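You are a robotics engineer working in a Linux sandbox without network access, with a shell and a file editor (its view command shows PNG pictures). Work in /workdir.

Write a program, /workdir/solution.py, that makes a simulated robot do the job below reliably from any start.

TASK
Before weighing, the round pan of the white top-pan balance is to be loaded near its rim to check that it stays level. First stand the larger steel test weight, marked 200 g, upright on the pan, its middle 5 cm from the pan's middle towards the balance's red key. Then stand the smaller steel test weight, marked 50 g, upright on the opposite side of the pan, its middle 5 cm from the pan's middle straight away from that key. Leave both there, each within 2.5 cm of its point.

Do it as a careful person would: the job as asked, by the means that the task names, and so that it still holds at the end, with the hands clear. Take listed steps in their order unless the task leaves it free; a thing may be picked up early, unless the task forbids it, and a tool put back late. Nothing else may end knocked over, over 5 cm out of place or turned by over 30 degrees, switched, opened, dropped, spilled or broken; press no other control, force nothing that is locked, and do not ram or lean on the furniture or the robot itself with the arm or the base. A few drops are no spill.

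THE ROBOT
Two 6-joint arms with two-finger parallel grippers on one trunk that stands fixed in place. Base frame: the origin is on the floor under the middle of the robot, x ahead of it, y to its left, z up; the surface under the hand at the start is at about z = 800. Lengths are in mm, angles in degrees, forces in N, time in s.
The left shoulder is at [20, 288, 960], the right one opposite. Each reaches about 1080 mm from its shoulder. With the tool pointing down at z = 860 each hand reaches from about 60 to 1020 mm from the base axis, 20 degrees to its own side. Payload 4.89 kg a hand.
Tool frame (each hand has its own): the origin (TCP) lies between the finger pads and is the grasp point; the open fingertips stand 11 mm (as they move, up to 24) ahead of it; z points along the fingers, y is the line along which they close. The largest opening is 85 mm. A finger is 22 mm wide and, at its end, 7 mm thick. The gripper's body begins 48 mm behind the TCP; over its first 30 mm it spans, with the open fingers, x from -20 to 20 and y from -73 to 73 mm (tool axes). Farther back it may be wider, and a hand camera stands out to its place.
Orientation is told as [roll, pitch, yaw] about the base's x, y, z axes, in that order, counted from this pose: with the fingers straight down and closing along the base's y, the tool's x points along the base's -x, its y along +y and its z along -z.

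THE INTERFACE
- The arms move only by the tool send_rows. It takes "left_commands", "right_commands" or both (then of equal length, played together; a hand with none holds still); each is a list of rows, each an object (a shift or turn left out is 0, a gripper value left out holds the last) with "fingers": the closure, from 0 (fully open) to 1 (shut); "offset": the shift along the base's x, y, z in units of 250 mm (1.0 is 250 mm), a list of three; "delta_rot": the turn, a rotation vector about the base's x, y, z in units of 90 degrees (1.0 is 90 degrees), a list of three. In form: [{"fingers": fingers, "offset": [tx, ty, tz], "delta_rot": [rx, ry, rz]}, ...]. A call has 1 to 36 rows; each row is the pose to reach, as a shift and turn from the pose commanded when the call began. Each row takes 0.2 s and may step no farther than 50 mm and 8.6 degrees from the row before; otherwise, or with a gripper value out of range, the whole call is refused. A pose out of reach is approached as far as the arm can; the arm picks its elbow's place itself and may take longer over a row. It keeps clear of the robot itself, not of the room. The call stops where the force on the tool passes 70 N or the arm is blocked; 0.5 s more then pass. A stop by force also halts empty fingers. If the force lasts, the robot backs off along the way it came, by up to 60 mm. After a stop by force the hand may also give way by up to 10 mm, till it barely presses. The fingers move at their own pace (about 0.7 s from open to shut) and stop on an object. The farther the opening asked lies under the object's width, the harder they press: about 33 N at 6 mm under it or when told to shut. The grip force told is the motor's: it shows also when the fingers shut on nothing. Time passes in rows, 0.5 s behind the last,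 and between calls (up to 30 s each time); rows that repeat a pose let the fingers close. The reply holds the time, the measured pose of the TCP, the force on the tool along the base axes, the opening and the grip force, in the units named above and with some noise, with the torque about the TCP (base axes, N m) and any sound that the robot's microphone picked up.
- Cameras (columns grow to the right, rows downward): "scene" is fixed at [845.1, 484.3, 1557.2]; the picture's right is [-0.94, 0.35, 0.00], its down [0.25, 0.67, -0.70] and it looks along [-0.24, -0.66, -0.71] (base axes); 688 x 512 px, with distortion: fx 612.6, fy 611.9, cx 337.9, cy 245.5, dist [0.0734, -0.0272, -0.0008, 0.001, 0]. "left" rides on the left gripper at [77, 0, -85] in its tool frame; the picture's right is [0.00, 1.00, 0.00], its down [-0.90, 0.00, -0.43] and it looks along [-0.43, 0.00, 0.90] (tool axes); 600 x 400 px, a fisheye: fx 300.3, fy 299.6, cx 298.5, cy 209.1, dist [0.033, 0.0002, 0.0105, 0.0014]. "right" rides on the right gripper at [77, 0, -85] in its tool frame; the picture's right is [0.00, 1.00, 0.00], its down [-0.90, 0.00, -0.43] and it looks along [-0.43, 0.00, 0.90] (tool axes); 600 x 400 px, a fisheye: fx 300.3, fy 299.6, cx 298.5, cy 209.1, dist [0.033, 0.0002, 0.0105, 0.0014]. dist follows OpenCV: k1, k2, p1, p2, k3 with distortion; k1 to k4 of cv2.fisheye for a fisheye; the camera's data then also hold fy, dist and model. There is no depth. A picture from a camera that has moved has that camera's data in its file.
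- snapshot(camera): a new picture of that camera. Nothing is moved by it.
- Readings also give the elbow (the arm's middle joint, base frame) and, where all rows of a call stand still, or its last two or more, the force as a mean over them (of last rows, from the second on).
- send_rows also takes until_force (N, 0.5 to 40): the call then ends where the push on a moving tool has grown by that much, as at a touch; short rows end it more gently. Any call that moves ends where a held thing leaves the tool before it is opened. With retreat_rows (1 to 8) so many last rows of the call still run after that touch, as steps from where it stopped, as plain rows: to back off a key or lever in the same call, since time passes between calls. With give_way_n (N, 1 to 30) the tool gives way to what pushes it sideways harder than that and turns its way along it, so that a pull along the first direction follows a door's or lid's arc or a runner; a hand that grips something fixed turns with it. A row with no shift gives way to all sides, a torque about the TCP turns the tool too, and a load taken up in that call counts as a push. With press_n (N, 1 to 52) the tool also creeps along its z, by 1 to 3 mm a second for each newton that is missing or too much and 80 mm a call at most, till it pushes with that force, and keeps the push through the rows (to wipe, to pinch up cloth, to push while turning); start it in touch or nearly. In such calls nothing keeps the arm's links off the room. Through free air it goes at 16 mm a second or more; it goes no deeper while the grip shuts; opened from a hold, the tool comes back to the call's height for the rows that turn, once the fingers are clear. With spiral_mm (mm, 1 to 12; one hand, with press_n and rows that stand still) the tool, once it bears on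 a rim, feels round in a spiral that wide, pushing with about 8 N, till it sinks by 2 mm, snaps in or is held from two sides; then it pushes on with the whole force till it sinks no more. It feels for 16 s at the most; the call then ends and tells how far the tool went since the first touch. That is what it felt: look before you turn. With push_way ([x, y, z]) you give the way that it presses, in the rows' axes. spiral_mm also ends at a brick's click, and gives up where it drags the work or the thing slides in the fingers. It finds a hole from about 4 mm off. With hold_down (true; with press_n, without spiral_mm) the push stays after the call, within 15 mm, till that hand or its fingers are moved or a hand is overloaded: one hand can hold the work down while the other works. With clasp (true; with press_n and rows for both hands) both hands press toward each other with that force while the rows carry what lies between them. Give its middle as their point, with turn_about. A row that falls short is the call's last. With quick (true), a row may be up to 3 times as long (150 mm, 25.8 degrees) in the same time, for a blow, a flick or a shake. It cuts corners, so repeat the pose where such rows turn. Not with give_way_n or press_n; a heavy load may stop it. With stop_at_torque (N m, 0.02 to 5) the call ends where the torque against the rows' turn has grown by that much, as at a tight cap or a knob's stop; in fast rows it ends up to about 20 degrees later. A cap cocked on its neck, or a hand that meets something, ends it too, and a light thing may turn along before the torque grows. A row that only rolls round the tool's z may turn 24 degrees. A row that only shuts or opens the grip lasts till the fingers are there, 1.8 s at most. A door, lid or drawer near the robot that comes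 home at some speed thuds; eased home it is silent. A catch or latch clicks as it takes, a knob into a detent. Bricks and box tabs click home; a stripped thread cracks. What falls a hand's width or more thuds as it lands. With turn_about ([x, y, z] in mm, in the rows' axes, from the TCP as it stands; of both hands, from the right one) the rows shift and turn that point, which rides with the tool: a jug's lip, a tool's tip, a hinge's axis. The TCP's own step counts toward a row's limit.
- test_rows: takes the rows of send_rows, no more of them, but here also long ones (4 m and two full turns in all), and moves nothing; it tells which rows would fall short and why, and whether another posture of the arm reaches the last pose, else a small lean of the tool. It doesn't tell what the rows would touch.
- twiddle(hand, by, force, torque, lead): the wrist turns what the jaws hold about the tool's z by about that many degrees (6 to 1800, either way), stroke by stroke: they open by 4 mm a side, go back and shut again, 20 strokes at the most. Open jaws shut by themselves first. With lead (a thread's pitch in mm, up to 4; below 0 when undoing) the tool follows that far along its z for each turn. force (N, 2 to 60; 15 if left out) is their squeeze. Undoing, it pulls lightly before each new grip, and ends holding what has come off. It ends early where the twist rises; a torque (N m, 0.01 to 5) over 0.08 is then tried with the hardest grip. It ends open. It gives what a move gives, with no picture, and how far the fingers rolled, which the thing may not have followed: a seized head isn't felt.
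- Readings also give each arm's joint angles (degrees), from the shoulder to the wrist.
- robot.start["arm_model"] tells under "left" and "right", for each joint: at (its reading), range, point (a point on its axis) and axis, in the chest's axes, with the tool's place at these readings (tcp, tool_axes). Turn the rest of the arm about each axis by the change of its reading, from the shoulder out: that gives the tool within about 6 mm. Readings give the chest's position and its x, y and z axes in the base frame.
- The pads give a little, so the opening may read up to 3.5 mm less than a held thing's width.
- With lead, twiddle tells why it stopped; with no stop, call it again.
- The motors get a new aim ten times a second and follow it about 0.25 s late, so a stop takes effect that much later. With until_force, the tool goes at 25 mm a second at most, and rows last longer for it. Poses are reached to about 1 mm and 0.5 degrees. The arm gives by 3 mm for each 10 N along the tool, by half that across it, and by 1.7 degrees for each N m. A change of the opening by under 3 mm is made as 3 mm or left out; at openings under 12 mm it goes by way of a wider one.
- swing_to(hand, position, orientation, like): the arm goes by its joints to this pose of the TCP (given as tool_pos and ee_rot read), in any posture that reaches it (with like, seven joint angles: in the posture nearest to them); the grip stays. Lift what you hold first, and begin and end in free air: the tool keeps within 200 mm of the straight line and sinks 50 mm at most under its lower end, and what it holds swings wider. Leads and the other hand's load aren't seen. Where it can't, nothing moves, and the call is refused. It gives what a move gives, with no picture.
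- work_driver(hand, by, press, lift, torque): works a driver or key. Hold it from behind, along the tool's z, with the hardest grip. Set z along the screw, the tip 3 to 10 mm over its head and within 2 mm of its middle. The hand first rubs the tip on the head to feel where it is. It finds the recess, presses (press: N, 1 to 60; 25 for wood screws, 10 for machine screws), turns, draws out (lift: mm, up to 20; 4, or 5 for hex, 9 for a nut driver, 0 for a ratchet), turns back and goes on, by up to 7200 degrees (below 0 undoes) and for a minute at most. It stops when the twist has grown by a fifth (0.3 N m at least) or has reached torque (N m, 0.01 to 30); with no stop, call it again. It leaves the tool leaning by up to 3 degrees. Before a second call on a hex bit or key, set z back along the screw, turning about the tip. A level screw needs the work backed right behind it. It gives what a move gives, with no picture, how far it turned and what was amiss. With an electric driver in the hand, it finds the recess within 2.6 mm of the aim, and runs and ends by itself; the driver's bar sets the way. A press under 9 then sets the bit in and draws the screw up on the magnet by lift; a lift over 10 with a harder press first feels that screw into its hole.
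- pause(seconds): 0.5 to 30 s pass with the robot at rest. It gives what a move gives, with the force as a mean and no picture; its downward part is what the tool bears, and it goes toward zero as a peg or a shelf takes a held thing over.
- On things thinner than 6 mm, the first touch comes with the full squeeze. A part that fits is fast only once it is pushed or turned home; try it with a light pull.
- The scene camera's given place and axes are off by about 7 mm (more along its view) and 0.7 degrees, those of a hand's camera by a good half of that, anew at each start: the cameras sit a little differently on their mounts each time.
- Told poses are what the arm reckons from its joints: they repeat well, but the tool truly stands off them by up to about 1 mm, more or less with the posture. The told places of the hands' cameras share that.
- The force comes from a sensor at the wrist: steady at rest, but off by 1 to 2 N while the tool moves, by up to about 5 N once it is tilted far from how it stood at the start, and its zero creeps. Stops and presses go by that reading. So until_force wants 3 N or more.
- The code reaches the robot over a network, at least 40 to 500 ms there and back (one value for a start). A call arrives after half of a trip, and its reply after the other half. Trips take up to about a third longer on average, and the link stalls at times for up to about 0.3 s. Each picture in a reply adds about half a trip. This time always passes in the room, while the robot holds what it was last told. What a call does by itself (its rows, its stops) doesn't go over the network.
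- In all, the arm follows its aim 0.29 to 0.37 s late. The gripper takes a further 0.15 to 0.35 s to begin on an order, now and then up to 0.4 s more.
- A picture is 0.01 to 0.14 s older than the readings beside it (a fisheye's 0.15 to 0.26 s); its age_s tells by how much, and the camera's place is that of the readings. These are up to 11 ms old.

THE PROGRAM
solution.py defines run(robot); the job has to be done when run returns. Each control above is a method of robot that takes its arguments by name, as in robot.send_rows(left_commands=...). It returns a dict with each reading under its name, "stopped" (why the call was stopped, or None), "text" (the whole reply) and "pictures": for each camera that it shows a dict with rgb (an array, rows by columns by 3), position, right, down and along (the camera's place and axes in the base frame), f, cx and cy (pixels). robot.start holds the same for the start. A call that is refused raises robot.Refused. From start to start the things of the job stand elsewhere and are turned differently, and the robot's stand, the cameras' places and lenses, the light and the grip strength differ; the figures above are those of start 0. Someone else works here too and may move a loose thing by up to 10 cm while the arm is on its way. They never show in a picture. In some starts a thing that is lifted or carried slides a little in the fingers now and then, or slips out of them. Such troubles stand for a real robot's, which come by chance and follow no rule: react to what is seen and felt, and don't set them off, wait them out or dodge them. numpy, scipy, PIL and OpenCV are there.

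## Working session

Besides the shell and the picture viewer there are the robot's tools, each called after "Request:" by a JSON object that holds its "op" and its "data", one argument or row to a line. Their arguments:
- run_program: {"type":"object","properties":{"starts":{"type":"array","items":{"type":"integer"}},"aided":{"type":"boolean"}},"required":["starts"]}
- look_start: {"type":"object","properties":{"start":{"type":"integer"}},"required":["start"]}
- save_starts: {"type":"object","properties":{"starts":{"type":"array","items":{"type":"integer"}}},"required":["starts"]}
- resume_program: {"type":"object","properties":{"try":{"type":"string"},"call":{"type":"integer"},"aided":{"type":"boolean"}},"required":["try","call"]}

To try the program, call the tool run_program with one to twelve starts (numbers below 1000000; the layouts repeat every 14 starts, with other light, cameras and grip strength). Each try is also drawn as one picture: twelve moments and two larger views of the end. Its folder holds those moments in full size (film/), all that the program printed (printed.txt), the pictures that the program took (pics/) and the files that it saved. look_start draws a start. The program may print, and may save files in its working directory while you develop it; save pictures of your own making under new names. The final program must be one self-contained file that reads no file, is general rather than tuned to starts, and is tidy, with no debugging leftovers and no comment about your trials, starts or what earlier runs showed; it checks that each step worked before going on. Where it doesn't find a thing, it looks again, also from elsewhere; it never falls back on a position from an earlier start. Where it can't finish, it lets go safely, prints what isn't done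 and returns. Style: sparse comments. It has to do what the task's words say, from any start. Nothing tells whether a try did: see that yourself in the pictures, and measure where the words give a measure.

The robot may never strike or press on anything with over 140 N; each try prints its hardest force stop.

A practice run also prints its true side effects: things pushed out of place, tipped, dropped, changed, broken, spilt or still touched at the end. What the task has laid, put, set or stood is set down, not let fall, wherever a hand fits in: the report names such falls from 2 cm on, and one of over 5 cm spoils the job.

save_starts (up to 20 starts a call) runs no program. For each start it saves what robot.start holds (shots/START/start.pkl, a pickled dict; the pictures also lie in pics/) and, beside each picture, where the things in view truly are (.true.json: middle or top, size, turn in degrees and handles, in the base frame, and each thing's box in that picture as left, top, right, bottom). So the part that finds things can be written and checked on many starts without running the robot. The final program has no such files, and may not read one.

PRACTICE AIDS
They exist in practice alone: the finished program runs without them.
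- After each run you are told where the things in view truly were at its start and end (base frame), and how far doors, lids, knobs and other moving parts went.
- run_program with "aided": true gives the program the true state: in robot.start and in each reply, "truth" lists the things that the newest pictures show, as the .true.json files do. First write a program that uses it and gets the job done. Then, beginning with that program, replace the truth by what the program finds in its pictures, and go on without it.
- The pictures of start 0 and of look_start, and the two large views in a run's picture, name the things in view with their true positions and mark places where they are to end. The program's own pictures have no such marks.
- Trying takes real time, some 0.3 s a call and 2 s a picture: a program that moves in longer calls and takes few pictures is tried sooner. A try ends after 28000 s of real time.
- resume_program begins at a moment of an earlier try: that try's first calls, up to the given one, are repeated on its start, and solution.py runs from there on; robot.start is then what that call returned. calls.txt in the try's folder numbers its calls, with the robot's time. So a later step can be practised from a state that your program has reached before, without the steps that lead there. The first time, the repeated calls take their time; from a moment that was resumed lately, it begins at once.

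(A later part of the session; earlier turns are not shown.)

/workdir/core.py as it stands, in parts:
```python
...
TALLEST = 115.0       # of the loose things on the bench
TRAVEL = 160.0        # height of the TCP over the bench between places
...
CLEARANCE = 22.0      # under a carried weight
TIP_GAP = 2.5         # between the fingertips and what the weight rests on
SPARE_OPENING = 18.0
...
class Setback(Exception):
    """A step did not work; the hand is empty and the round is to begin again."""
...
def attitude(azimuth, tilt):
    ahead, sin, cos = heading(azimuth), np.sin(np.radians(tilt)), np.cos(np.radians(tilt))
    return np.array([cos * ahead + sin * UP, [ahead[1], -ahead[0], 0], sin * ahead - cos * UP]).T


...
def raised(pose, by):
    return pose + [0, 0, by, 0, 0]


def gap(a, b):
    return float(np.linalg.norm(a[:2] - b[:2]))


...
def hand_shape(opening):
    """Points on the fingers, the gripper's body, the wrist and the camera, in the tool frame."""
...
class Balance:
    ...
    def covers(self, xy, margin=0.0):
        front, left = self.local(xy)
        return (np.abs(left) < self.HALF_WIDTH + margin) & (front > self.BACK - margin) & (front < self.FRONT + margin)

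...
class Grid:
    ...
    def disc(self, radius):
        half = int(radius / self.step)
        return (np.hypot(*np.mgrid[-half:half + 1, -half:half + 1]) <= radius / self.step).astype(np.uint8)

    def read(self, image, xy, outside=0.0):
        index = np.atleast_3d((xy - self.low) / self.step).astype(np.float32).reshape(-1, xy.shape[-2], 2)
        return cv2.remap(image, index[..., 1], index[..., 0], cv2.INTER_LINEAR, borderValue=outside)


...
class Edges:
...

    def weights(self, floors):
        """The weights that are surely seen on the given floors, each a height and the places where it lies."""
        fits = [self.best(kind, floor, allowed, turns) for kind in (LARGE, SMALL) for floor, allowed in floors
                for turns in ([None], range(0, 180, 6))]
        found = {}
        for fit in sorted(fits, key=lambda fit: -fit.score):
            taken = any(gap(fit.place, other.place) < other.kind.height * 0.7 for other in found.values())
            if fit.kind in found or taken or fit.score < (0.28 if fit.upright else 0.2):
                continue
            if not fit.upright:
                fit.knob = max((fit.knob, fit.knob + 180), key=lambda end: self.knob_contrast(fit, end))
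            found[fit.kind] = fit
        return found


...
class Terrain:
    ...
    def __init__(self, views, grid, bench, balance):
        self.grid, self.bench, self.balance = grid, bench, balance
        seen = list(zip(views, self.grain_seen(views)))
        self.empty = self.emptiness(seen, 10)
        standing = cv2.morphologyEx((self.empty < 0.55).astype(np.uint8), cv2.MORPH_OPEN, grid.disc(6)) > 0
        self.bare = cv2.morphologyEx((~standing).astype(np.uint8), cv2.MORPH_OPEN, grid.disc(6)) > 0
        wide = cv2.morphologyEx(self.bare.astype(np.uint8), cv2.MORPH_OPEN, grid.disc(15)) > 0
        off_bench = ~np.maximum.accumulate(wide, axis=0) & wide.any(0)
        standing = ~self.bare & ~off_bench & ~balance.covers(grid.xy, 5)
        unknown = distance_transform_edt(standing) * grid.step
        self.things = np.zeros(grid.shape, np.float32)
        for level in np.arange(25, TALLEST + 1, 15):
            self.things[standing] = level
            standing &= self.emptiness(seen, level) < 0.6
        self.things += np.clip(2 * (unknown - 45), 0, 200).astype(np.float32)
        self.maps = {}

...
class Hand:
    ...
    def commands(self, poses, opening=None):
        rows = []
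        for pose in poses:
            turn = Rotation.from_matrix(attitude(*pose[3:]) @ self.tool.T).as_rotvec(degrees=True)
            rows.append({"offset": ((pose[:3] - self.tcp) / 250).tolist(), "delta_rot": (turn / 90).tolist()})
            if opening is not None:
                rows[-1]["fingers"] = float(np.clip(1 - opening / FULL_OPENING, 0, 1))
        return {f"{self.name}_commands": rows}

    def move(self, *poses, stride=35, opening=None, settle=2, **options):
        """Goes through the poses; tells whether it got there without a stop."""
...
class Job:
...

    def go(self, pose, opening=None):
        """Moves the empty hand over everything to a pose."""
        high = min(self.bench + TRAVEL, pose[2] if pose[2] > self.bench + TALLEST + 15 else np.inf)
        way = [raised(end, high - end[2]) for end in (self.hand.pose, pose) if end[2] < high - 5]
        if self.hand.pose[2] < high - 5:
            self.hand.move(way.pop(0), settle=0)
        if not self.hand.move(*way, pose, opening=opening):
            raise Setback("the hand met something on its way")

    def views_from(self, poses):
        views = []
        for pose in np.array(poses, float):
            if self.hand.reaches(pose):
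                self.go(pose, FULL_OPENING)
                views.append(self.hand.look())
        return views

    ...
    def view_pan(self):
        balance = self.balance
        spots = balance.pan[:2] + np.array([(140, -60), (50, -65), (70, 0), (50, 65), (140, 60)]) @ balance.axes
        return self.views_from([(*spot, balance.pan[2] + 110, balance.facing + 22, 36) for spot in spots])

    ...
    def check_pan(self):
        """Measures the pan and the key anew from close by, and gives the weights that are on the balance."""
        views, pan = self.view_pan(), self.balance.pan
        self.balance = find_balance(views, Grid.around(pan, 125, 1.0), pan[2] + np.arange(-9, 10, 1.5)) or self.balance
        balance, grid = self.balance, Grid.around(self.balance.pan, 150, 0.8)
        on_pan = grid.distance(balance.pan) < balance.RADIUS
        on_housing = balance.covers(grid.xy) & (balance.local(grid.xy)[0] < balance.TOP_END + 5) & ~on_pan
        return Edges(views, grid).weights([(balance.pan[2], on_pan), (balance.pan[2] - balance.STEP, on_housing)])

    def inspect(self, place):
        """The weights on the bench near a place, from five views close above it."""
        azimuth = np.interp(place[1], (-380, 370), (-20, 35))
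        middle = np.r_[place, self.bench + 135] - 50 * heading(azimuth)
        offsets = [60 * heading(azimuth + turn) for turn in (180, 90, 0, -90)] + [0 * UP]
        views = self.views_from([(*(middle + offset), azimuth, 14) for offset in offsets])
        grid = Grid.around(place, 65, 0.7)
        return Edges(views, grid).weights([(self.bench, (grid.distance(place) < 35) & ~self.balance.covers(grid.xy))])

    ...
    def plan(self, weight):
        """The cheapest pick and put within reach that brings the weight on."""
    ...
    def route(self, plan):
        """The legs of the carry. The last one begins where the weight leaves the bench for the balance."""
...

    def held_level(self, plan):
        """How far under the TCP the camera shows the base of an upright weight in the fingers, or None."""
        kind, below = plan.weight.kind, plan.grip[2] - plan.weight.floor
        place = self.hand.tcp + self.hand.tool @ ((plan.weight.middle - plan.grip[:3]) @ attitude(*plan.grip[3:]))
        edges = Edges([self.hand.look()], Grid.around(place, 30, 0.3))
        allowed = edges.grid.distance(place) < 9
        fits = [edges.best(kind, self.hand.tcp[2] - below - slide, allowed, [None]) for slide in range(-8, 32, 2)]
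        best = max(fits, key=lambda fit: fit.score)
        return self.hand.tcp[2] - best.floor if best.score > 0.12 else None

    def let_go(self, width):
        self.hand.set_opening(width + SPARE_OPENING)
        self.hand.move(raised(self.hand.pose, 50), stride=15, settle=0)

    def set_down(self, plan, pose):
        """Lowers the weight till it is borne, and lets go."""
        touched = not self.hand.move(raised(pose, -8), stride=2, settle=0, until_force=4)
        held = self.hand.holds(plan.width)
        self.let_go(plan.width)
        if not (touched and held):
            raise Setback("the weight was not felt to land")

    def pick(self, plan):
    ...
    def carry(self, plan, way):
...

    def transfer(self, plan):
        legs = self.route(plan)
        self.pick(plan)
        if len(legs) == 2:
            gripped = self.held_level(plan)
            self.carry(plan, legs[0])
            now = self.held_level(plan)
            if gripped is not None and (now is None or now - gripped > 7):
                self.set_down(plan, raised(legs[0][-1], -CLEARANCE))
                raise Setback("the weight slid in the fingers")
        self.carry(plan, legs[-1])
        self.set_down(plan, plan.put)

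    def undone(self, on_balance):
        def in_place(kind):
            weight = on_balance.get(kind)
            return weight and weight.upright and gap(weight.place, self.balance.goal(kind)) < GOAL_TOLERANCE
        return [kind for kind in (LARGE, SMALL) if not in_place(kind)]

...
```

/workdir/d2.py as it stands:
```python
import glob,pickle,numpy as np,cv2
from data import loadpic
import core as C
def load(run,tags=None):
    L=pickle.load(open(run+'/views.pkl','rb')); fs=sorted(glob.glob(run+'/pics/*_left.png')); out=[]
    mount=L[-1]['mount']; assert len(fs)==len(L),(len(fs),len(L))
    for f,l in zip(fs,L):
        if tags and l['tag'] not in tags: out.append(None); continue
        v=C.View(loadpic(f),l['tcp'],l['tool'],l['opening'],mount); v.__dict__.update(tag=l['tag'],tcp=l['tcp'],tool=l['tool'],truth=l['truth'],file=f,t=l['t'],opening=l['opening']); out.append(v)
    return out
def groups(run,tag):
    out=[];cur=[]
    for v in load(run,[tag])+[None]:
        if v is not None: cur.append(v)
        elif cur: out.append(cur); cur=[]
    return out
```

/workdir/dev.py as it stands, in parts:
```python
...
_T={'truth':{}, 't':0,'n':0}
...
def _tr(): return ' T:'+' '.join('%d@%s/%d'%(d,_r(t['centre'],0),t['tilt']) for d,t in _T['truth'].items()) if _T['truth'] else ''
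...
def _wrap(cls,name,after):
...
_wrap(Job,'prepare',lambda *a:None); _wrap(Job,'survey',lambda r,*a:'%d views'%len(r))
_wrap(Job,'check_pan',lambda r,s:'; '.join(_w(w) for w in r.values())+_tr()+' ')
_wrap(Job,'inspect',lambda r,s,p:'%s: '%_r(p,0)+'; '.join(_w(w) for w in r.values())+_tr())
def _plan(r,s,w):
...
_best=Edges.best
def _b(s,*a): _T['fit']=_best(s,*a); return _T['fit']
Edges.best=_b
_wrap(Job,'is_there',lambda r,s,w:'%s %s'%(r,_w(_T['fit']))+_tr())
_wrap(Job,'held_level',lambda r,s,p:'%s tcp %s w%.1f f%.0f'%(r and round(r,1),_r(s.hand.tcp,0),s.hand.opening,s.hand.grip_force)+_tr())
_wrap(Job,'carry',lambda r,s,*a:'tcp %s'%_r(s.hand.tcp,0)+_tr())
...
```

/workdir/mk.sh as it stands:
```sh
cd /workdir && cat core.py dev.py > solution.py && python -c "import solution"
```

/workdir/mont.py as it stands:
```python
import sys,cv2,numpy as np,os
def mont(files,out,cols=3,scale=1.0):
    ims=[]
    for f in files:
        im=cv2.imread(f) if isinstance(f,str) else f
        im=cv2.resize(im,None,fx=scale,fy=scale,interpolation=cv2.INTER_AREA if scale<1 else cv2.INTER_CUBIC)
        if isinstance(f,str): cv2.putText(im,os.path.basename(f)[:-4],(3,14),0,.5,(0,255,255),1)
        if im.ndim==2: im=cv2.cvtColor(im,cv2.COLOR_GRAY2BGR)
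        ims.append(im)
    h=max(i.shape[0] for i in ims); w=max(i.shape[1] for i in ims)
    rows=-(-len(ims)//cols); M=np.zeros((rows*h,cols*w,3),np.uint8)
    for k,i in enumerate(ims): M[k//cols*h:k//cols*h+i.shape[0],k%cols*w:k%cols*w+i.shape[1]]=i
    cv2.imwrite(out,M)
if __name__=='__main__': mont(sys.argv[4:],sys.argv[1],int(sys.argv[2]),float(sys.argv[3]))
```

```bash
cd /workdir && python - <<'E'
s=open('core.py').read()
def rep(a,b,n=1):
    global s
    assert s.count(a)>=1,a
    s=s.replace(a,b)
def between(a,b,new):
    global s
    i=s.index(a); j=s.index(b,i); s=s[:i]+new+s[j:]
between('    def held_level(','    def let_go(','')
between('    def transfer(','    def undone(','''    def transfer(self, plan):
        legs = self.route(plan)
        self.pick(plan)
        if len(legs) == 2:
            self.carry(plan, legs[0])
            # A weight that has slid down in the fingers meets the bench in this dip, and is gripped anew.
            if not self.hand.move(raised(legs[0][-1], SLIDE - CLEARANCE), stride=4, settle=0, until_force=4):
                self.let_go(plan.width)
                raise Setback("the weight slid in the fingers")
        self.carry(plan, legs[-1])
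        self.set_down(plan, plan.put)

''')
rep('TIP_GAP = 2.5 ','SLIDE = 4.0           # the most that a weight may have slid when it is lifted to the pan\nTIP_GAP = 2.5 ')
between('    def go(self','    def views_from','''    def go(self, pose, opening=None):
        """Moves the empty hand to a pose, over whatever stands in between."""
        def above(end):
            return end if end[2] > self.bench + TALLEST + 15 else raised(end, self.bench + TRAVEL - end[2])

        start = above(self.hand.pose)
        if start[2] > self.hand.pose[2]:
            self.hand.move(start, settle=0)
        if not self.hand.move(above(pose), pose, opening=opening, settle=1):
            raise Setback("the hand met something on its way")

''')
rep('''        rows = []
        for pose in poses:
            turn = Rotation.from_matrix(attitude(*pose[3:]) @ self.tool.T).as_rotvec(degrees=True)
''','''        rows, turn = [], np.zeros(3)
        for pose in poses:
            short = Rotation.from_matrix(attitude(*pose[3:]) @ self.tool.T).as_rotvec(degrees=True)
            long = short * (1 - 360 / max(np.linalg.norm(short), 1e-9))
            turn = min(short, long, key=lambda way: np.linalg.norm(way - turn))
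''')
rep('''        standing = ~self.bare & ~off_bench & ~balance.covers(grid.xy, 5)
''','''        standing = grid.opened(~self.bare & ~off_bench & ~balance.covers(grid.xy), 7)
''')
between('        standing = cv2.morphologyEx((self.empty','        off_bench','''        self.bare = grid.opened(~grid.opened(self.empty < 0.55, 6), 6)
        wide = grid.opened(self.bare, 15)
''')
rep('''    def read(self, image''','''    def opened(self, mask, radius):
        """The mask without its parts that are too narrow for a disc."""
        return cv2.morphologyEx(mask.astype(np.uint8), cv2.MORPH_OPEN, self.disc(radius)) > 0

    def read(self, image''')
rep('''    def weights(self, floors):''','''    def weights(self, floors, least_lying):''')
rep('(0.28 if fit.upright else 0.2)','(0.25 if fit.upright else least_lying)')
rep('< balance.TOP_END + 5) & ~on_pan','< balance.TOP_END - 3) & ~on_pan')
rep('(balance.pan[2] - balance.STEP, on_housing)])','(balance.pan[2] - balance.STEP, on_housing)], 0.28)')
rep('& ~self.balance.covers(grid.xy))])','& ~self.balance.covers(grid.xy))], 0.2)')
rep('[(140, -60), (50, -65), (70, 0), (50, 65), (140, 60)]','[(135, -55), (30, -60), (10, 0), (30, 60), (75, 0), (135, 55)]')
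open('core.py','w').write(s)
d=open('dev.py').read()
i=d.index("_wrap(Job,'held_level'"); j=d.index('\n',i); d=d[:i]+d[j+1:]
d=d.replace("def _b(s,*a): _T['fit']=_best(s,*a); return _T['fit']","def _b(s,*a): _T['fit']=_best(s,*a); _T.setdefault('fits',[]).append(_T['fit']); return _T['fit']\ndef _rej(r):\n    f=[x for x in _T.pop('fits',[])[-8:] if all(gap(x.place,w.place)>30 for w in r.values())]\n    return ' rej u%.2f l%.2f'%tuple(max([x.score for x in f if x.upright==u]+[0]) for u in (True,False))")
d=d.replace("for w in r.values())+_tr()+' ')","for w in r.values())+_rej(r)+_tr()+' ')").replace("for w in r.values())+_tr())","for w in r.values())+_rej(r)+_tr())")
open('dev.py','w').write(d)
E
sh mk.sh
```

```text
(no output)
```

Request:
{"op": "run_program", "data": {
  "starts": [1,4,7,9,12],
  "aided": true
}}

```text
start 1: the program ran to its end; ended at 1063 s after 971 calls; force stops 0; side effects: none; picture: runs/008_start1/film.png
truly, at the start (base frame, mm): test weight middle [419.0, -99.0, 822.0], turned 172.0 degrees; top pan balance pan top [820.0, 50.0, 872.0], turned -90.0 degrees; test weight middle [372.0, 41.0, 814.0], turned -37.0 degrees; sample bottle cap middle [635.0, -90.0, 897.0], turned -90.0 degrees; glass beaker middle [645.0, -180.0, 836.0], turned -90.0 degrees; acidity meter electrode holder middle [804.0, -333.0, 1052.0], slid to 0.1 (shut 0.0, open 110.0); sample bottle middle [635.0, -90.0, 851.0], turned -90.0 degrees; glass beaker middle [645.0, -270.0, 836.0], turned -90.0 degrees; acidity meter read key middle [742.0, -200.0, 842.0], slid to -0.0 (shut 0.0, open 3.0); acidity meter power key middle [742.0, -160.0, 842.0], slid to -0.0 (shut 0.0, open 3.0); acidity meter cal key middle [742.0, -240.0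, 842.0], slid to -0.0 (shut 0.0, open 3.0); top pan balance cal key middle [661.0, -15.0, 839.0], slid to -0.0 (shut 0.0, open 3.0); glass beaker middle [645.0, -360.0, 836.0], turned -90.0 degrees; mortar middle [610.0, 220.0, 832.0], turned -90.0 degrees; pestle middle [553.0, 380.0, 817.0], turned -82.0 degrees; tag printer print key middle [740.0, 335.0, 890.0], slid to -0.0 (shut 0.0, open 3.0)
truly, at the end (base frame, mm): test weight middle [773.0, 67.0, 894.0], turned 146.0 degrees; top pan balance pan top [820.0, 50.0, 872.0], turned -90.0 degrees; test weight middle [867.0, 30.0, 886.0], turned -42.0 degrees; mortar middle [610.0, 220.0, 832.0], turned -90.0 degrees; top pan balance power key middle [661.0, 115.0, 839.0], slid to -0.0 (shut 0.0, open 3.0); top pan balance tare key middle [661.0, 50.0, 839.0], slid to -0.0 (shut 0.0, open 3.0); top pan balance cal key middle [661.0, -15.0, 839.0], slid to -0.0 (shut 0.0, open 3.0); sample bottle cap middle [635.0, -90.0, 897.0], turned -90.0 degrees; pestle middle [553.0, 380.0, 817.0], turned -82.0 degrees; tag printer print key middle [740.0, 335.0, 890.0], slid to -0.0 (shut 0.0, open 3.0); sample bottle middle [635.0, -90.0, 851.0], turned -90.0 degrees; top pan balance middle [780.0, 50.0, 836.0], turned -90.0 degrees; tag printer power key middle [740.0, 410.0, 890.0], slid to -0.0 (shut 0.0, open 3.0); tag printer lid middle [835.0, 370.0, 921.0], turned to -0.0 degrees (shut 0.0, open 100.0); glass beaker middle [645.0, -180.0, 836.0], turned -90.0 degrees; tag printer middle [773.0, 370.0, 848.0], turned -90.0 degrees
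truly, parts that move: acidity meter electrode holder slides from 0 (shut) to 110 (open) mm: 0.1 at the start, 0.1 to 0.1 on the way, 0.1 at the end; acidity meter read key slides from 0 (shut) to 3 (open) mm: -0 at the start, -0 to -0 on the way, -0 at the end; acidity meter power key slides from 0 (shut) to 3 (open) mm: -0 at the start, -0 to -0 on the way, -0 at the end; acidity meter cal key slides from 0 (shut) to 3 (open) mm: -0 at the start, -0 to -0 on the way, -0 at the end; top pan balance cal key slides from 0 (shut) to 3 (open) mm: -0 at the start, -0 to -0 on the way, -0 at the end; tag printer print key slides from 0 (shut) to 3 (open) mm: -0 at the start, -0 to -0 on the way, -0 at the end; top pan balance power key slides from 0 (shut) to 3 (open) mm: -0 at the start, -0 to -0 on the way, -0 at the end; tag printer power key slides from 0 (shut) to 3 (open) mm: -0 at the start, -0 to -0 on the way, -0 at the end
200 g weight: the weight slipped out of the fingers; looking again
200 g weight: the weight slipped out of the fingers; looking again
200 g weight: the weight slipped out of the fingers; looking again
200 g weight: the weight slipped out of the fingers; looking again
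200 g weight: the fingers did not get hold of the weight; looking again
200 g weight: the fingers did not get hold of the weight; looking again
200 g weight: the fingers did not get hold of the weight; looking again
200 g weight: the fingers did not get hold of the weight; looking again
Both weights stand at their points on the pan.

start 4: the program ran to its end; ended at 545 s after 414 calls; force stops 0; side effects: none; picture: runs/008_start4/film.png
truly, at the start (base frame, mm): test weight middle [563.0, 6.0, 822.0], turned -168.0 degrees; top pan balance pan top [820.0, 50.0, 872.0], turned -90.0 degrees; test weight middle [453.0, -58.0, 814.0], turned -3.0 degrees; tag printer print key middle [740.0, 335.0, 890.0], slid to -0.0 (shut 0.0, open 3.0); tag printer power key middle [740.0, 410.0, 890.0], slid to -0.0 (shut 0.0, open 3.0); tag printer lid middle [835.0, 370.0, 921.0], turned to -0.0 degrees (shut 0.0, open 100.0); pellet press pump lever middle [721.0, 565.0, 1009.0], turned to -0.0 degrees (shut 0.0, open 28.0); mortar middle [610.0, 220.0, 832.0], turned -90.0 degrees; sample bottle cap middle [635.0, -90.0, 897.0], turned -90.0 degrees; pestle middle [553.0, 380.0, 817.0], turned -82.0 degrees; tag printer middle [773.0, 370.0, 848.0], turned -90.0 degrees; acidity meter electrode holder middle [804.0, -333.0, 1052.0], slid to 0.1 (shut 0.0, open 110.0); glass beaker middle [645.0, -270.0, 836.0], turned -90.0 degrees; glass beaker middle [645.0, -180.0, 836.0], turned -90.0 degrees; top pan balance power key middle [661.0, 115.0, 839.0], slid to -0.0 (shut 0.0, open 3.0); sample bottle middle [635.0, -90.0, 851.0], turned -90.0 degrees
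truly, at the end (base frame, mm): test weight middle [773.0, 68.0, 894.0], turned -168.0 degrees; top pan balance pan top [820.0, 50.0, 872.0], turned -90.0 degrees; test weight middle [866.0, 30.0, 886.0], turned -13.0 degrees; mortar middle [610.0, 220.0, 832.0], turned -90.0 degrees; top pan balance power key middle [661.0, 115.0, 839.0], slid to -0.0 (shut 0.0, open 3.0); top pan balance tare key middle [661.0, 50.0, 839.0], slid to -0.0 (shut 0.0, open 3.0); top pan balance cal key middle [661.0, -15.0, 839.0], slid to -0.0 (shut 0.0, open 3.0); sample bottle cap middle [635.0, -90.0, 897.0], turned -90.0 degrees; pestle middle [553.0, 380.0, 817.0], turned -82.0 degrees; tag printer print key middle [740.0, 335.0, 890.0], slid to -0.0 (shut 0.0, open 3.0); sample bottle middle [635.0, -90.0, 851.0], turned -90.0 degrees; top pan balance middle [780.0, 50.0, 836.0], turned -90.0 degrees; tag printer power key middle [740.0, 410.0, 890.0], slid to -0.0 (shut 0.0, open 3.0); tag printer lid middle [835.0, 370.0, 921.0], turned to -0.0 degrees (shut 0.0, open 100.0); glass beaker middle [645.0, -180.0, 836.0], turned -90.0 degrees; tag printer middle [773.0, 370.0, 848.0], turned -90.0 degrees
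truly, parts that move: tag printer print key slides from 0 (shut) to 3 (open) mm: -0 at the start, -0 to -0 on the way, -0 at the end; tag printer power key slides from 0 (shut) to 3 (open) mm: -0 at the start, -0 to -0 on the way, -0 at the end; tag printer lid turns from 0 (shut) to 100 (open) degrees: -0 at the start, -0 to -0 on the way, -0 at the end; pellet press pump lever turns from 0 (shut) to 28 (open) degrees: -0 at the start, -0 to -0 on the way, -0 at the end; acidity meter electrode holder slides from 0 (shut) to 110 (open) mm: 0.1 at the start, 0.1 to 0.1 on the way, 0.1 at the end; top pan balance power key slides from 0 (shut) to 3 (open) mm: -0 at the start, -0 to -0 on the way, -0 at the end; top pan balance tare key slides from 0 (shut) to 3 (open) mm: -0 at the start, -0 to -0 on the way, -0 at the end; pellet press top wheel turns from 0 (shut) to 360 (open) degrees: 0 at the start, 0 to 0 on the way, 0 at the end
200 g weight: the weight slipped out of the fingers; looking again
50 g weight: the weight slipped out of the fingers; looking again
Both weights stand at their points on the pan.

start 7: the program ran to its end; ended at 407 s after 724 calls; force stops 0; side effects: weight tipped; weight is still touched; picture: runs/008_start7/film.png
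truly, at the start (base frame, mm): test weight middle [454.0, -143.0, 822.0], turned -114.0 degrees; top pan balance pan top [870.0, 0.0, 872.0], turned -90.0 degrees; test weight middle [627.0, -278.0, 814.0], turned 105.0 degrees; mortar middle [660.0, 170.0, 832.0], turned -90.0 degrees; glass beaker middle [695.0, -320.0, 836.0], turned -90.0 degrees; glass beaker middle [695.0, -410.0, 836.0], turned -90.0 degrees; top pan balance power key middle [711.0, 65.0, 839.0], slid to -0.0 (shut 0.0, open 3.0); sample bottle cap middle [685.0, -140.0, 897.0], turned -90.0 degrees; glass beaker middle [695.0, -230.0, 836.0], turned -90.0 degrees; acidity meter electrode holder middle [854.0, -383.0, 1052.0], slid to 0.1 (shut 0.0, open 110.0); top pan balance tare key middle [711.0, 0.0, 839.0], slid to -0.0 (shut 0.0, open 3.0); glass beaker middle [710.0, -500.0, 847.0], turned -90.0 degrees; sample bottle middle [685.0, -140.0, 851.0], turned -90.0 degrees; acidity meter cal key middle [792.0, -290.0, 842.0], slid to -0.0 (shut 0.0, open 3.0); top pan balance cal key middle [711.0, -65.0, 839.0], slid to -0.0 (shut 0.0, open 3.0); acidity meter read key middle [792.0, -250.0, 842.0], slid to -0.0 (shut 0.0, open 3.0)
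truly, at the end (base frame, mm): test weight middle [824.0, 17.0, 894.0], turned -123.0 degrees; top pan balance pan top [870.0, 0.0, 872.0], turned -90.0 degrees; test weight middle [502.0, 151.0, 1030.0], turned 114.0 degrees; mortar middle [660.0, 170.0, 832.0], turned -90.0 degrees; top pan balance power key middle [711.0, 65.0, 839.0], slid to -0.0 (shut 0.0, open 3.0); pestle middle [603.0, 330.0, 817.0], turned -82.0 degrees; top pan balance tare key middle [711.0, 0.0, 839.0], slid to -0.0 (shut 0.0, open 3.0); tag printer print key middle [790.0, 285.0, 890.0], slid to -0.0 (shut 0.0, open 3.0); top pan balance cal key middle [711.0, -65.0, 839.0], slid to -0.0 (shut 0.0, open 3.0); sample bottle cap middle [685.0, -140.0, 897.0], turned -90.0 degrees; tag printer power key middle [790.0, 360.0, 890.0], slid to -0.0 (shut 0.0, open 3.0); sample bottle middle [685.0, -140.0, 851.0], turned -90.0 degrees; lab towel middle [486.0, 467.0, 801.0], its own corners [[392.0, 607.0, 802.0], [398.0, 331.0, 802.0], [572.0, 330.0, 801.0], [565.0, 606.0, 801.0]], 100% lying open; top pan balance middle [830.0, 0.0, 836.0], turned -90.0 degrees; tag printer lid middle [885.0, 320.0, 921.0], turned to -0.0 degrees (shut 0.0, open 100.0); tag printer middle [823.0, 320.0, 848.0], turned -90.0 degrees
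truly, parts that move: top pan balance power key slides from 0 (shut) to 3 (open) mm: -0 at the start, -0 to -0 on the way, -0 at the end; acidity meter electrode holder slides from 0 (shut) to 110 (open) mm: 0.1 at the start, 0.1 to 0.1 on the way, 0.1 at the end; top pan balance tare key slides from 0 (shut) to 3 (open) mm: -0 at the start, -0 to -0 on the way, -0 at the end; acidity meter cal key slides from 0 (shut) to 3 (open) mm: -0 at the start, -0 to -0 on the way, -0 at the end; top pan balance cal key slides from 0 (shut) to 3 (open) mm: -0 at the start, -0 to -0 on the way, -0 at the end; acidity meter read key slides from 0 (shut) to 3 (open) mm: -0 at the start, -0 to -0 on the way, -0 at the end; tag printer print key slides from 0 (shut) to 3 (open) mm: -0 at the start, -0 to -0 on the way, -0 at the end; tag printer power key slides from 0 (shut) to 3 (open) mm: -0 at the start, -0 to -0 on the way, -0 at the end
50 g weight: the weight slipped out of the fingers; looking again
50 g weight: the 50 g weight is out of reach; looking again
Stopped: row 1 steps farther than a row can; nothing moved
Not done: the 200 g weight was not seen standing at its point on the pan.
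Not done: the 50 g weight was not seen standing at its point on the pan.

start 9: the program ran to its end; ended at 247 s after 222 calls; force stops 0; side effects: none; picture: runs/008_start9/film.png
truly, at the start (base frame, mm): test weight middle [516.0, -36.0, 822.0], turned 94.0 degrees; top pan balance pan top [920.0, 100.0, 872.0], turned -90.0 degrees; test weight middle [669.0, 123.0, 814.0], turned 126.0 degrees; sample bottle cap middle [735.0, -40.0, 897.0], turned -90.0 degrees; glass beaker middle [745.0, -130.0, 836.0], turned -90.0 degrees; glass beaker middle [745.0, -220.0, 836.0], turned -90.0 degrees; pestle middle [653.0, 430.0, 817.0], turned -82.0 degrees; mortar middle [710.0, 270.0, 832.0], turned -90.0 degrees; sample bottle middle [735.0, -40.0, 851.0], turned -90.0 degrees; tag printer print key middle [840.0, 385.0, 890.0], slid to -0.0 (shut 0.0, open 3.0); glass beaker middle [745.0, -310.0, 836.0], turned -90.0 degrees; tag printer power key middle [840.0, 460.0, 890.0], slid to -0.0 (shut 0.0, open 3.0); pellet press pump lever middle [821.0, 615.0, 1009.0], turned to -0.0 degrees (shut 0.0, open 28.0); top pan balance power key middle [761.0, 165.0, 839.0], slid to -0.0 (shut 0.0, open 3.0); acidity meter electrode holder middle [904.0, -283.0, 1052.0], slid to 0.1 (shut 0.0, open 110.0); top pan balance cal key middle [761.0, 35.0, 839.0], slid to -0.0 (shut 0.0, open 3.0)
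truly, at the end (base frame, mm): test weight middle [875.0, 118.0, 894.0], turned 89.0 degrees; top pan balance pan top [920.0, 100.0, 872.0], turned -90.0 degrees; test weight middle [965.0, 79.0, 886.0], turned 121.0 degrees; mortar middle [710.0, 270.0, 832.0], turned -90.0 degrees; top pan balance power key middle [761.0, 165.0, 839.0], slid to -0.0 (shut 0.0, open 3.0); sample bottle cap middle [735.0, -40.0, 897.0], turned -90.0 degrees; top pan balance tare key middle [761.0, 100.0, 839.0], slid to -0.0 (shut 0.0, open 3.0); top pan balance cal key middle [761.0, 35.0, 839.0], slid to -0.0 (shut 0.0, open 3.0); sample bottle middle [735.0, -40.0, 851.0], turned -90.0 degrees; pestle middle [653.0, 430.0, 817.0], turned -82.0 degrees; glass beaker middle [745.0, -130.0, 836.0], turned -90.0 degrees; tag printer print key middle [840.0, 385.0, 890.0], slid to -0.0 (shut 0.0, open 3.0)
truly, parts that move: tag printer print key slides from 0 (shut) to 3 (open) mm: -0 at the start, -0 to -0 on the way, -0 at the end; tag printer power key slides from 0 (shut) to 3 (open) mm: -0 at the start, -0 to -0 on the way, -0 at the end; pellet press pump lever turns from 0 (shut) to 28 (open) degrees: -0 at the start, -0 to -0 on the way, -0 at the end; top pan balance power key slides from 0 (shut) to 3 (open) mm: -0 at the start, -0 to -0 on the way, -0 at the end; acidity meter electrode holder slides from 0 (shut) to 110 (open) mm: 0.1 at the start, 0.1 to 0.1 on the way, 0.1 at the end; top pan balance cal key slides from 0 (shut) to 3 (open) mm: -0 at the start, -0 to -0 on the way, -0 at the end; tag printer lid turns from 0 (shut) to 100 (open) degrees: -0 at the start, -0 to -0 on the way, -0 at the end; top pan balance tare key slides from 0 (shut) to 3 (open) mm: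 -0 at the start, -0 to -0 on the way, -0 at the end
Both weights stand at their points on the pan.

start 12: the program ran to its end; ended at 278 s after 222 calls; force stops 0; side effects: none; picture: runs/008_start12/film.png
truly, at the start (base frame, mm): test weight middle [458.0, -92.0, 822.0], turned -101.0 degrees; top pan balance pan top [820.0, 100.0, 872.0], turned -90.0 degrees; test weight middle [354.0, -35.0, 814.0], turned -65.0 degrees; acidity meter electrode holder middle [804.0, -283.0, 1052.0], slid to 0.1 (shut 0.0, open 110.0); sample bottle cap middle [635.0, -40.0, 897.0], turned -90.0 degrees; glass beaker middle [645.0, -220.0, 836.0], turned -90.0 degrees; glass beaker middle [645.0, -130.0, 836.0], turned -90.0 degrees; acidity meter cal key middle [742.0, -190.0, 842.0], slid to -0.0 (shut 0.0, open 3.0); acidity meter read key middle [742.0, -150.0, 842.0], slid to -0.0 (shut 0.0, open 3.0); sample bottle middle [635.0, -40.0, 851.0], turned -90.0 degrees; glass beaker middle [645.0, -310.0, 836.0], turned -90.0 degrees; acidity meter power key middle [742.0, -110.0, 842.0], slid to -0.0 (shut 0.0, open 3.0); mortar middle [610.0, 270.0, 832.0], turned -90.0 degrees; glass beaker middle [660.0, -400.0, 847.0], turned -90.0 degrees; acidity meter middle [800.0, -210.0, 947.0], turned -90.0 degrees; top pan balance power key middle [661.0, 165.0, 839.0], slid to -0.0 (shut 0.0, open 3.0)
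truly, at the end (base frame, mm): test weight middle [773.0, 119.0, 894.0], turned -106.0 degrees; top pan balance pan top [820.0, 100.0, 872.0], turned -90.0 degrees; test weight middle [865.0, 81.0, 886.0], turned -70.0 degrees; top pan balance power key middle [661.0, 165.0, 839.0], slid to -0.0 (shut 0.0, open 3.0); top pan balance tare key middle [661.0, 100.0, 839.0], slid to -0.0 (shut 0.0, open 3.0); mortar middle [610.0, 270.0, 832.0], turned -90.0 degrees; sample bottle cap middle [635.0, -40.0, 897.0], turned -90.0 degrees; top pan balance cal key middle [661.0, 35.0, 839.0], slid to -0.0 (shut 0.0, open 3.0); sample bottle middle [635.0, -40.0, 851.0], turned -90.0 degrees; top pan balance middle [780.0, 100.0, 836.0], turned -90.0 degrees; tag printer print key middle [740.0, 385.0, 890.0], slid to -0.0 (shut 0.0, open 3.0); pestle middle [553.0, 430.0, 817.0], turned -82.0 degrees; glass beaker middle [645.0, -130.0, 836.0], turned -90.0 degrees; acidity meter power key middle [742.0, -110.0, 842.0], slid to -0.0 (shut 0.0, open 3.0); burette stopcock middle [720.0, -845.0, 1000.0], turned to 0.0 degrees (shut 0.0, open 90.0); tag printer power key middle [740.0, 460.0, 890.0], slid to -0.0 (shut 0.0, open 3.0)
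truly, parts that move: acidity meter electrode holder slides from 0 (shut) to 110 (open) mm: 0.1 at the start, 0.1 to 0.1 on the way, 0.1 at the end; acidity meter cal key slides from 0 (shut) to 3 (open) mm: -0 at the start, -0 to -0 on the way, -0 at the end; acidity meter read key slides from 0 (shut) to 3 (open) mm: -0 at the start, -0 to -0 on the way, -0 at the end; acidity meter power key slides from 0 (shut) to 3 (open) mm: -0 at the start, -0 to -0 on the way, -0 at the end; top pan balance power key slides from 0 (shut) to 3 (open) mm: -0 at the start, -0 to -0 on the way, -0 at the end; top pan balance tare key slides from 0 (shut) to 3 (open) mm: -0 at the start, -0 to -0 on the way, -0 at the end; tag printer print key slides from 0 (shut) to 3 (open) mm: -0 at the start, -0 to -0 on the way, -0 at the end; top pan balance cal key slides from 0 (shut) to 3 (open) mm: -0 at the start, -0 to -0 on the way, -0 at the end
Both weights stand at their points on the pan.
```

```bash
cd /workdir && cat > show.sh <<'E'
grep -v "reaches no\|find_balance\| survey \|changed by as muc" $1/out.txt | sed 's/\.0\([],]\)/\1/g; s/, /,/g' | cut -c1-${2:-170}
E
sh show.sh runs/008_start1 | head -64
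```

```text
   58 calibrate [2.5,-0.9,4,-0.1,0,0.2] 800.4 
   75 check_pan  rej u0.14 l0.14 T:31@[419,-99,822]/0 19@[372,41,814]/0  
   98 inspect [418,-99]: 200 g [417.3,-99.1] z800.4 up s0.44 rej u0.00 l0.00 T:31@[419,-99,822]/0 19@[372,41,814]/0 
   98 plan grip [414,-101,829,30,30] tight 3 put [770,67,900,10,30] tight 0 -> 200 g [773,67.5] z871.4 up s0.00 
   98 route n19 z[50,50,50,50,50,50,50] | n14 z[50,90,109,121,121] 
  103 is_there True 200 g [418.8,-100.1] z800.4 up s0.40 T:31@[419,-99,822]/0 19@[372,41,814]/0 
  110 take STOP stopped in row 6 (left hand): the held thing left the tool; the comman at [471,-55,851,26,30] w25.5 F[-0.1,-1.7,0.4] 
  114 SETBACK the weight slipped out of the fingers  T:31@[434,-85,822]/0 19@[372,41,814]/0
  129 check_pan  rej u0.14 l0.13 T:31@[434,-85,822]/0 19@[372,41,814]/0  
  200 inspect [434,-86]: 200 g [435,-86.1] z800.4 up s0.42 rej u0.00 l0.00 T:31@[434,-85,822]/0 19@[372,41,814]/0 
  200 plan grip [432,-87,829,15,30] tight 0 put [770,67,900,10,30] tight 0 -> 200 g [772.9,67.5] z871.4 up s0.00 
  200 route n17 z[50,50,50,50,50,50] | n14 z[50,91,109,121,121] 
  204 is_there True 200 g [434.2,-86.6] z800.4 up s0.42 T:31@[434,-85,822]/0 19@[372,41,814]/0 
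  212 take STOP stopped in row 9 (left hand): the held thing left the tool; the comman at [498,-19,851,14,30] w23.9 F[0.1,-1.5,0.8] 
  216 SETBACK the weight slipped out of the fingers  T:31@[466,-49,822]/0 19@[372,41,814]/0
  231 check_pan  rej u0.14 l0.13 T:31@[466,-49,822]/0 19@[372,41,814]/0  (3s)
  302 inspect [467,-50]: 200 g [465.4,-48.8] z800.4 up s0.46 rej u0.00 l0.00 T:31@[466,-49,822]/0 19@[372,41,814]/0 
  302 plan grip [465,-52,829,75,30] tight 3 put [770,67,900,10,30] tight 0 -> 200 g [773,67.5] z871.4 up s0.00 
  302 route n14 z[50,50,50,50,50] | n14 z[50,91,109,121,121] 
  308 is_there True 200 g [466.4,-51.5] z800.4 up s0.45 T:31@[466,-49,822]/0 19@[372,41,814]/0 
  315 take STOP stopped in row 5 (left hand): the held thing left the tool; the comman at [492,-12,850,62,30] w26.0 F[-0.3,-1.5,1.3] 
  318 SETBACK the weight slipped out of the fingers  T:31@[469,-46,822]/0 19@[372,41,814]/0
  334 check_pan  rej u0.14 l0.14 T:31@[469,-46,822]/0 19@[372,41,814]/0  (3s)
  403 inspect [470,-47]: 200 g [468.1,-46.1] z800.4 up s0.47 rej u0.00 l0.00 T:31@[469,-46,822]/0 19@[372,41,814]/0 
  403 plan grip [465,-47,829,15,30] tight 0 put [770,67,900,10,30] tight 0 -> 200 g [773.1,67.5] z871.4 up s0.00 
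  403 route n14 z[50,50,50,50,50] | n14 z[50,91,109,121,121] 
  408 is_there True 200 g [469.2,-47] z800.4 up s0.43 T:31@[469,-46,822]/0 19@[372,41,814]/0 
  418 carry tcp [594,82,851] T:31@[599,82,844]/0 19@[372,41,814]/0 
  421 take STOP stopped in row 6 (left hand): the held thing left the tool; the comman at [648,81,898,10,30] w25.5 F[0.2,-1.3,0.6] 
  426 SETBACK the weight slipped out of the fingers  T:31@[614,78,822]/0 19@[372,41,814]/0
  439 check_pan  rej u0.15 l0.14 T:31@[614,78,822]/0 19@[372,41,814]/0  (3s)
  509 inspect [614,77]: 200 g [612.5,77] z800.4 up s0.45 rej u0.00 l0.00 T:31@[614,78,822]/0 19@[372,41,814]/0 
  509 plan grip [613,74,829,90,30] tight 204 put [770,67,900,10,30] tight 0 -> 200 g [773.1,67.6] z871.4 up s0.00 
  509 route n13 z[151,102,50,50,50] | n14 z[132,165,120,121,121] 
  515 is_there True 200 g [615.1,77.2] z800.4 up s0.44 T:31@[614,78,822]/0 19@[372,41,814]/0 
  518 SETBACK the fingers did not get hold of the weight  T:31@[614,78,822]/0 19@[372,41,814]/0
  535 check_pan  rej u0.14 l0.14 T:31@[614,78,822]/0 19@[372,41,814]/0  (3s)
  606 inspect [614,77]: 200 g [614.4,76.8] z800.4 up s0.45 rej u0.00 l0.00 T:31@[614,78,822]/0 19@[372,41,814]/0 
  606 plan grip [614,80,829,270,30] tight 169 put [770,67,900,10,30] tight 0 -> 200 g [773,67.4] z871.4 up s0.00 
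  606 route n39 z[151,152,95,59,50,50,50,50,50,50,50,50,50] | n14 z[132,165,120,121,121] 
  618 is_there True 200 g [613.5,77] z800.4 up s0.39 T:31@[614,78,822]/0 19@[372,41,814]/0 
  620 SETBACK the fingers did not get hold of the weight  T:31@[614,78,822]/0 19@[372,41,814]/0
  643 check_pan  rej u0.14 l0.13 T:31@[614,78,822]/0 19@[372,41,814]/0  
  712 inspect [614,77]: 200 g [614.7,77.3] z800.4 up s0.46 rej u0.00 l0.00 T:31@[614,78,822]/0 19@[372,41,814]/0 
  712 plan grip [615,74,829,90,30] tight 163 put [770,67,900,10,30] tight 0 -> 200 g [773,67.4] z871.4 up s0.00 
  712 route n13 z[151,101,50,50,50] | n14 z[126,165,120,121,121] 
  718 is_there True 200 g [615.2,77.5] z800.4 up s0.45 T:31@[614,78,822]/0 19@[372,41,814]/0 
  720 SETBACK the fingers did not get hold of the weight  T:31@[614,78,822]/0 19@[372,41,814]/0
  737 check_pan  rej u0.14 l0.15 T:31@[614,78,822]/0 19@[372,41,814]/0  
  810 inspect [614,77]: 200 g [614.5,76.9] z800.4 up s0.44 rej u0.00 l0.00 T:31@[614,78,822]/0 19@[372,41,814]/0 
  810 plan grip [615,74,829,90,30] tight 163 put [770,67,900,10,30] tight 0 -> 200 g [773,67.6] z871.4 up s0.00 
  810 route n13 z[151,102,50,50,67] | n14 z[132,165,120,121,121] 
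  816 is_there True 200 g [615.1,77.5] z800.4 up s0.44 T:31@[614,78,822]/0 19@[372,41,814]/0 
  819 SETBACK the fingers did not get hold of the weight  T:31@[614,78,822]/0 19@[372,41,814]/0
  835 check_pan  rej u0.14 l0.14 T:31@[614,78,822]/0 19@[372,41,814]/0  (3s)
  906 inspect [614,78]: 200 g [613.7,76.3] z800.4 up s0.45 rej u0.00 l0.00 T:31@[614,78,822]/0 19@[372,41,814]/0 
  906 plan grip [604,76,827,0,45] tight 206 put [763,66,898,10,45] tight 0 -> 200 g [772.8,67.3] z871.4 up s0.00 
  906 route n3 z[145] | n13 z[138,163,128,119,119] 
  910 is_there True 200 g [612.3,76.7] z800.4 up s0.45 T:31@[614,78,822]/0 19@[372,41,814]/0 
  919 carry tcp [594,81,921] T:31@[604,83,917]/0 19@[372,41,814]/0 
  925 carry tcp [763,66,920] T:31@[773,68,912]/0 19@[372,41,814]/0 
  932 transfer ok T:31@[773,67,894]/0 19@[372,41,814]/0 
  946 check_pan 200 g [770.7,65.7] z871.4 up s0.40 rej u0.14 l0.14 T:31@[773,67,894]/0 19@[372,41,814]/0  (3s)
 1014 inspect [372,40]: 50 g [371.1,39.7] z800.4 up s0.41 rej u0.00 l0.00 T:31@[773,67,894]/0 19@[372,41,814]/0 
```

```bash
cd /workdir && sh show.sh runs/008_start7 | tail -19; grep -c "reaches no" runs/008_start7/out.txt; grep "reaches no" runs/008_start7/out.txt | sed 's/\.0\([],]\)/\1/g; s/, /,/g; s/.*reaches no//' | awk 'NR%12==1' | tr '\n' ' '
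```

```text
  105 carry tcp [647,31,849] T:31@[648,31,842]/0 19@[627,-278,814]/0 
  111 carry tcp [822,17,921] T:31@[823,18,914]/1 19@[627,-278,814]/0 
  118 transfer ok T:31@[824,17,894]/0 19@[627,-278,814]/0 
  130 check_pan 200 g [823.9,15.5] z870.3 up s0.38 rej u0.16 l0.13 T:31@[824,17,894]/0 19@[627,-278,814]/0  
  190 inspect [629,-279]: 50 g [628.6,-279.3] z799.3 up s0.41 rej u0.00 l0.12 T:31@[824,17,894]/0 19@[627,-278,814]/0 
  190 plan grip [625,-277,828,-30,30] tight 38 put [914,-21,899,10,30] tight 0 -> 50 g [917.7,-20.2] z870.3 up s0.00 
  190 route n19 z[56,51,51,51,51,51,51] | n20 z[51,89,110,122,122,122,122] 
  195 is_there True 50 g [627.7,-278.4] z799.3 up s0.40 T:31@[824,17,894]/0 19@[627,-278,814]/0 
  203 take STOP stopped in row 5 (left hand): the held thing left the tool; the comman at [621,-242,850,-25,30] w14.5 F[-0.2,-1,1.1] 
  206 SETBACK the weight slipped out of the fingers  T:31@[824,17,894]/0 19@[644,-287,810]/90
  220 check_pan 200 g [826.6,16.7] z870.3 up s0.37 rej u0.15 l0.15 T:31@[824,17,894]/0 19@[644,-287,810]/90  (3s)
  281 inspect [641,-286]: 50 g [640.4,-285.8] z799.3 knob 324 s0.37 rej u0.00 l0.00 T:31@[824,17,894]/0 19@[644,-287,810]/90 
  281 SETBACK the 50 g weight is out of reach  T:31@[824,17,894]/0 19@[644,-287,810]/90
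  321 check_pan 200 g [823.9,15.6] z870.3 up s0.36 rej u0.16 l0.12 T:31@[824,17,894]/0 19@[644,-287,810]/90  (3s)
  381 inspect [641,-286]: 50 g [640.3,-286.3] z799.3 knob 324 s0.39 rej u0.00 l0.00 T:31@[824,17,894]/0 19@[644,-287,810]/90 
  381 plan grip [639,-285,828,-36,20] tight 189 put [562,-167,828,200,20] tight 0 -> 50 g [560,-168] z799.3 knob 200 s0.00 
  381 route n35 z[102,51,51,51,51,51,51,51,51,51,51,51] 
  391 is_there True 50 g [640.6,-284.4] z799.3 knob 324 s0.33 T:31@[824,17,894]/0 19@[644,-287,810]/90 
  407 END  T:31@[824,17,894]/0 19@[502,151,1030]/91
247
 [320,-380,999,-20,12]   [512,-345,817,230,40]   [555,-211,818,230,20]   [547,-204,817,290,40]   [506,-353,818,200,20]   [509,-352,816,200,0]   [576,-393,817,285,-40]   [503,-356,818,50,20]   [500,-359,818,50,20]   [563,-393,816,60,50]   [554,-225,817,110,40]   [580,-362,817,60,-40]   [499,-351,816,290,0]   [501,-357,818,110,20]   [514,-338,816,240,50]   [510,-364,817,140,40]   [522,-349,816,195,50]   [546,-227,817,230,40]   [571,-367,818,200,20]   [560,-371,816,20,0]   [640,-286,816,324,0]  
```

```bash
cd /workdir; ls runs/008_start7/film | tr '\n' ' '; python - <<'E'
import sys; sys.path.insert(0,'/workdir')
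import cv2,pickle,numpy as np,json
from mont import mont
import core as C
from scipy.spatial.transform import Rotation as Rot
ims=[]
for s in range(20):
    st=pickle.load(open(f'/workdir/shots/{s}/start.pkl','rb')); p=st['pictures']['scene']
    A=np.array([p[k] for k in('right','down','along')]); K=np.array([[p['f'],0,p['cx']],[0,p['fy'],p['cy']],[0,0,1]])
    pr=lambda X:cv2.projectPoints((np.atleast_2d(X)-p['position'])@A.T,np.zeros(3),np.zeros(3),K,np.array(p['dist'],float))[0][:,0]
    cam=np.array(st['pictures']['left']['position']); c=pr(cam)[0]
    if not(110<c[0]<600 and 110<c[1]<400): continue
    R=Rot.from_euler('xyz',st['left_ee_rot'],degrees=True).as_matrix()@np.diag([-1.,1,-1]); t=np.array(st['left_tool_pos'])
    im=cv2.resize(p['rgb'][:,:,::-1],None,fx=2,fy=2,interpolation=2); im=np.clip((im/255.)**.6*255,0,255).astype(np.uint8)
    for q in pr(C.hand_shape(85)@R.T+t): cv2.circle(im,tuple((q*2).astype(int)),1,(0,255,0),-1)
    cv2.circle(im,tuple((c*2).astype(int)),3,(0,0,255),-1)
    x,y=(c*2).astype(int); ims.append(im[max(0,y-250):y+250,max(0,x-330):x+120]); print(s,(R.T@(cam-t)).round())
    if len(ims)==3: break
mont(ims,'/tmp/a.png',3)
E
```

```text
00_0s.png 01_27s.png 02_47s.png 03_79s.png 04_98s.png 05_124s.png 06_151s.png 07_190s.png 08_227s.png 09_286s.png 10_335s.png 11_407s.png 0 [ 76.   1. -84.]
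1 [ 77.  -1. -84.]
12 [ 77.   1. -84.]
```

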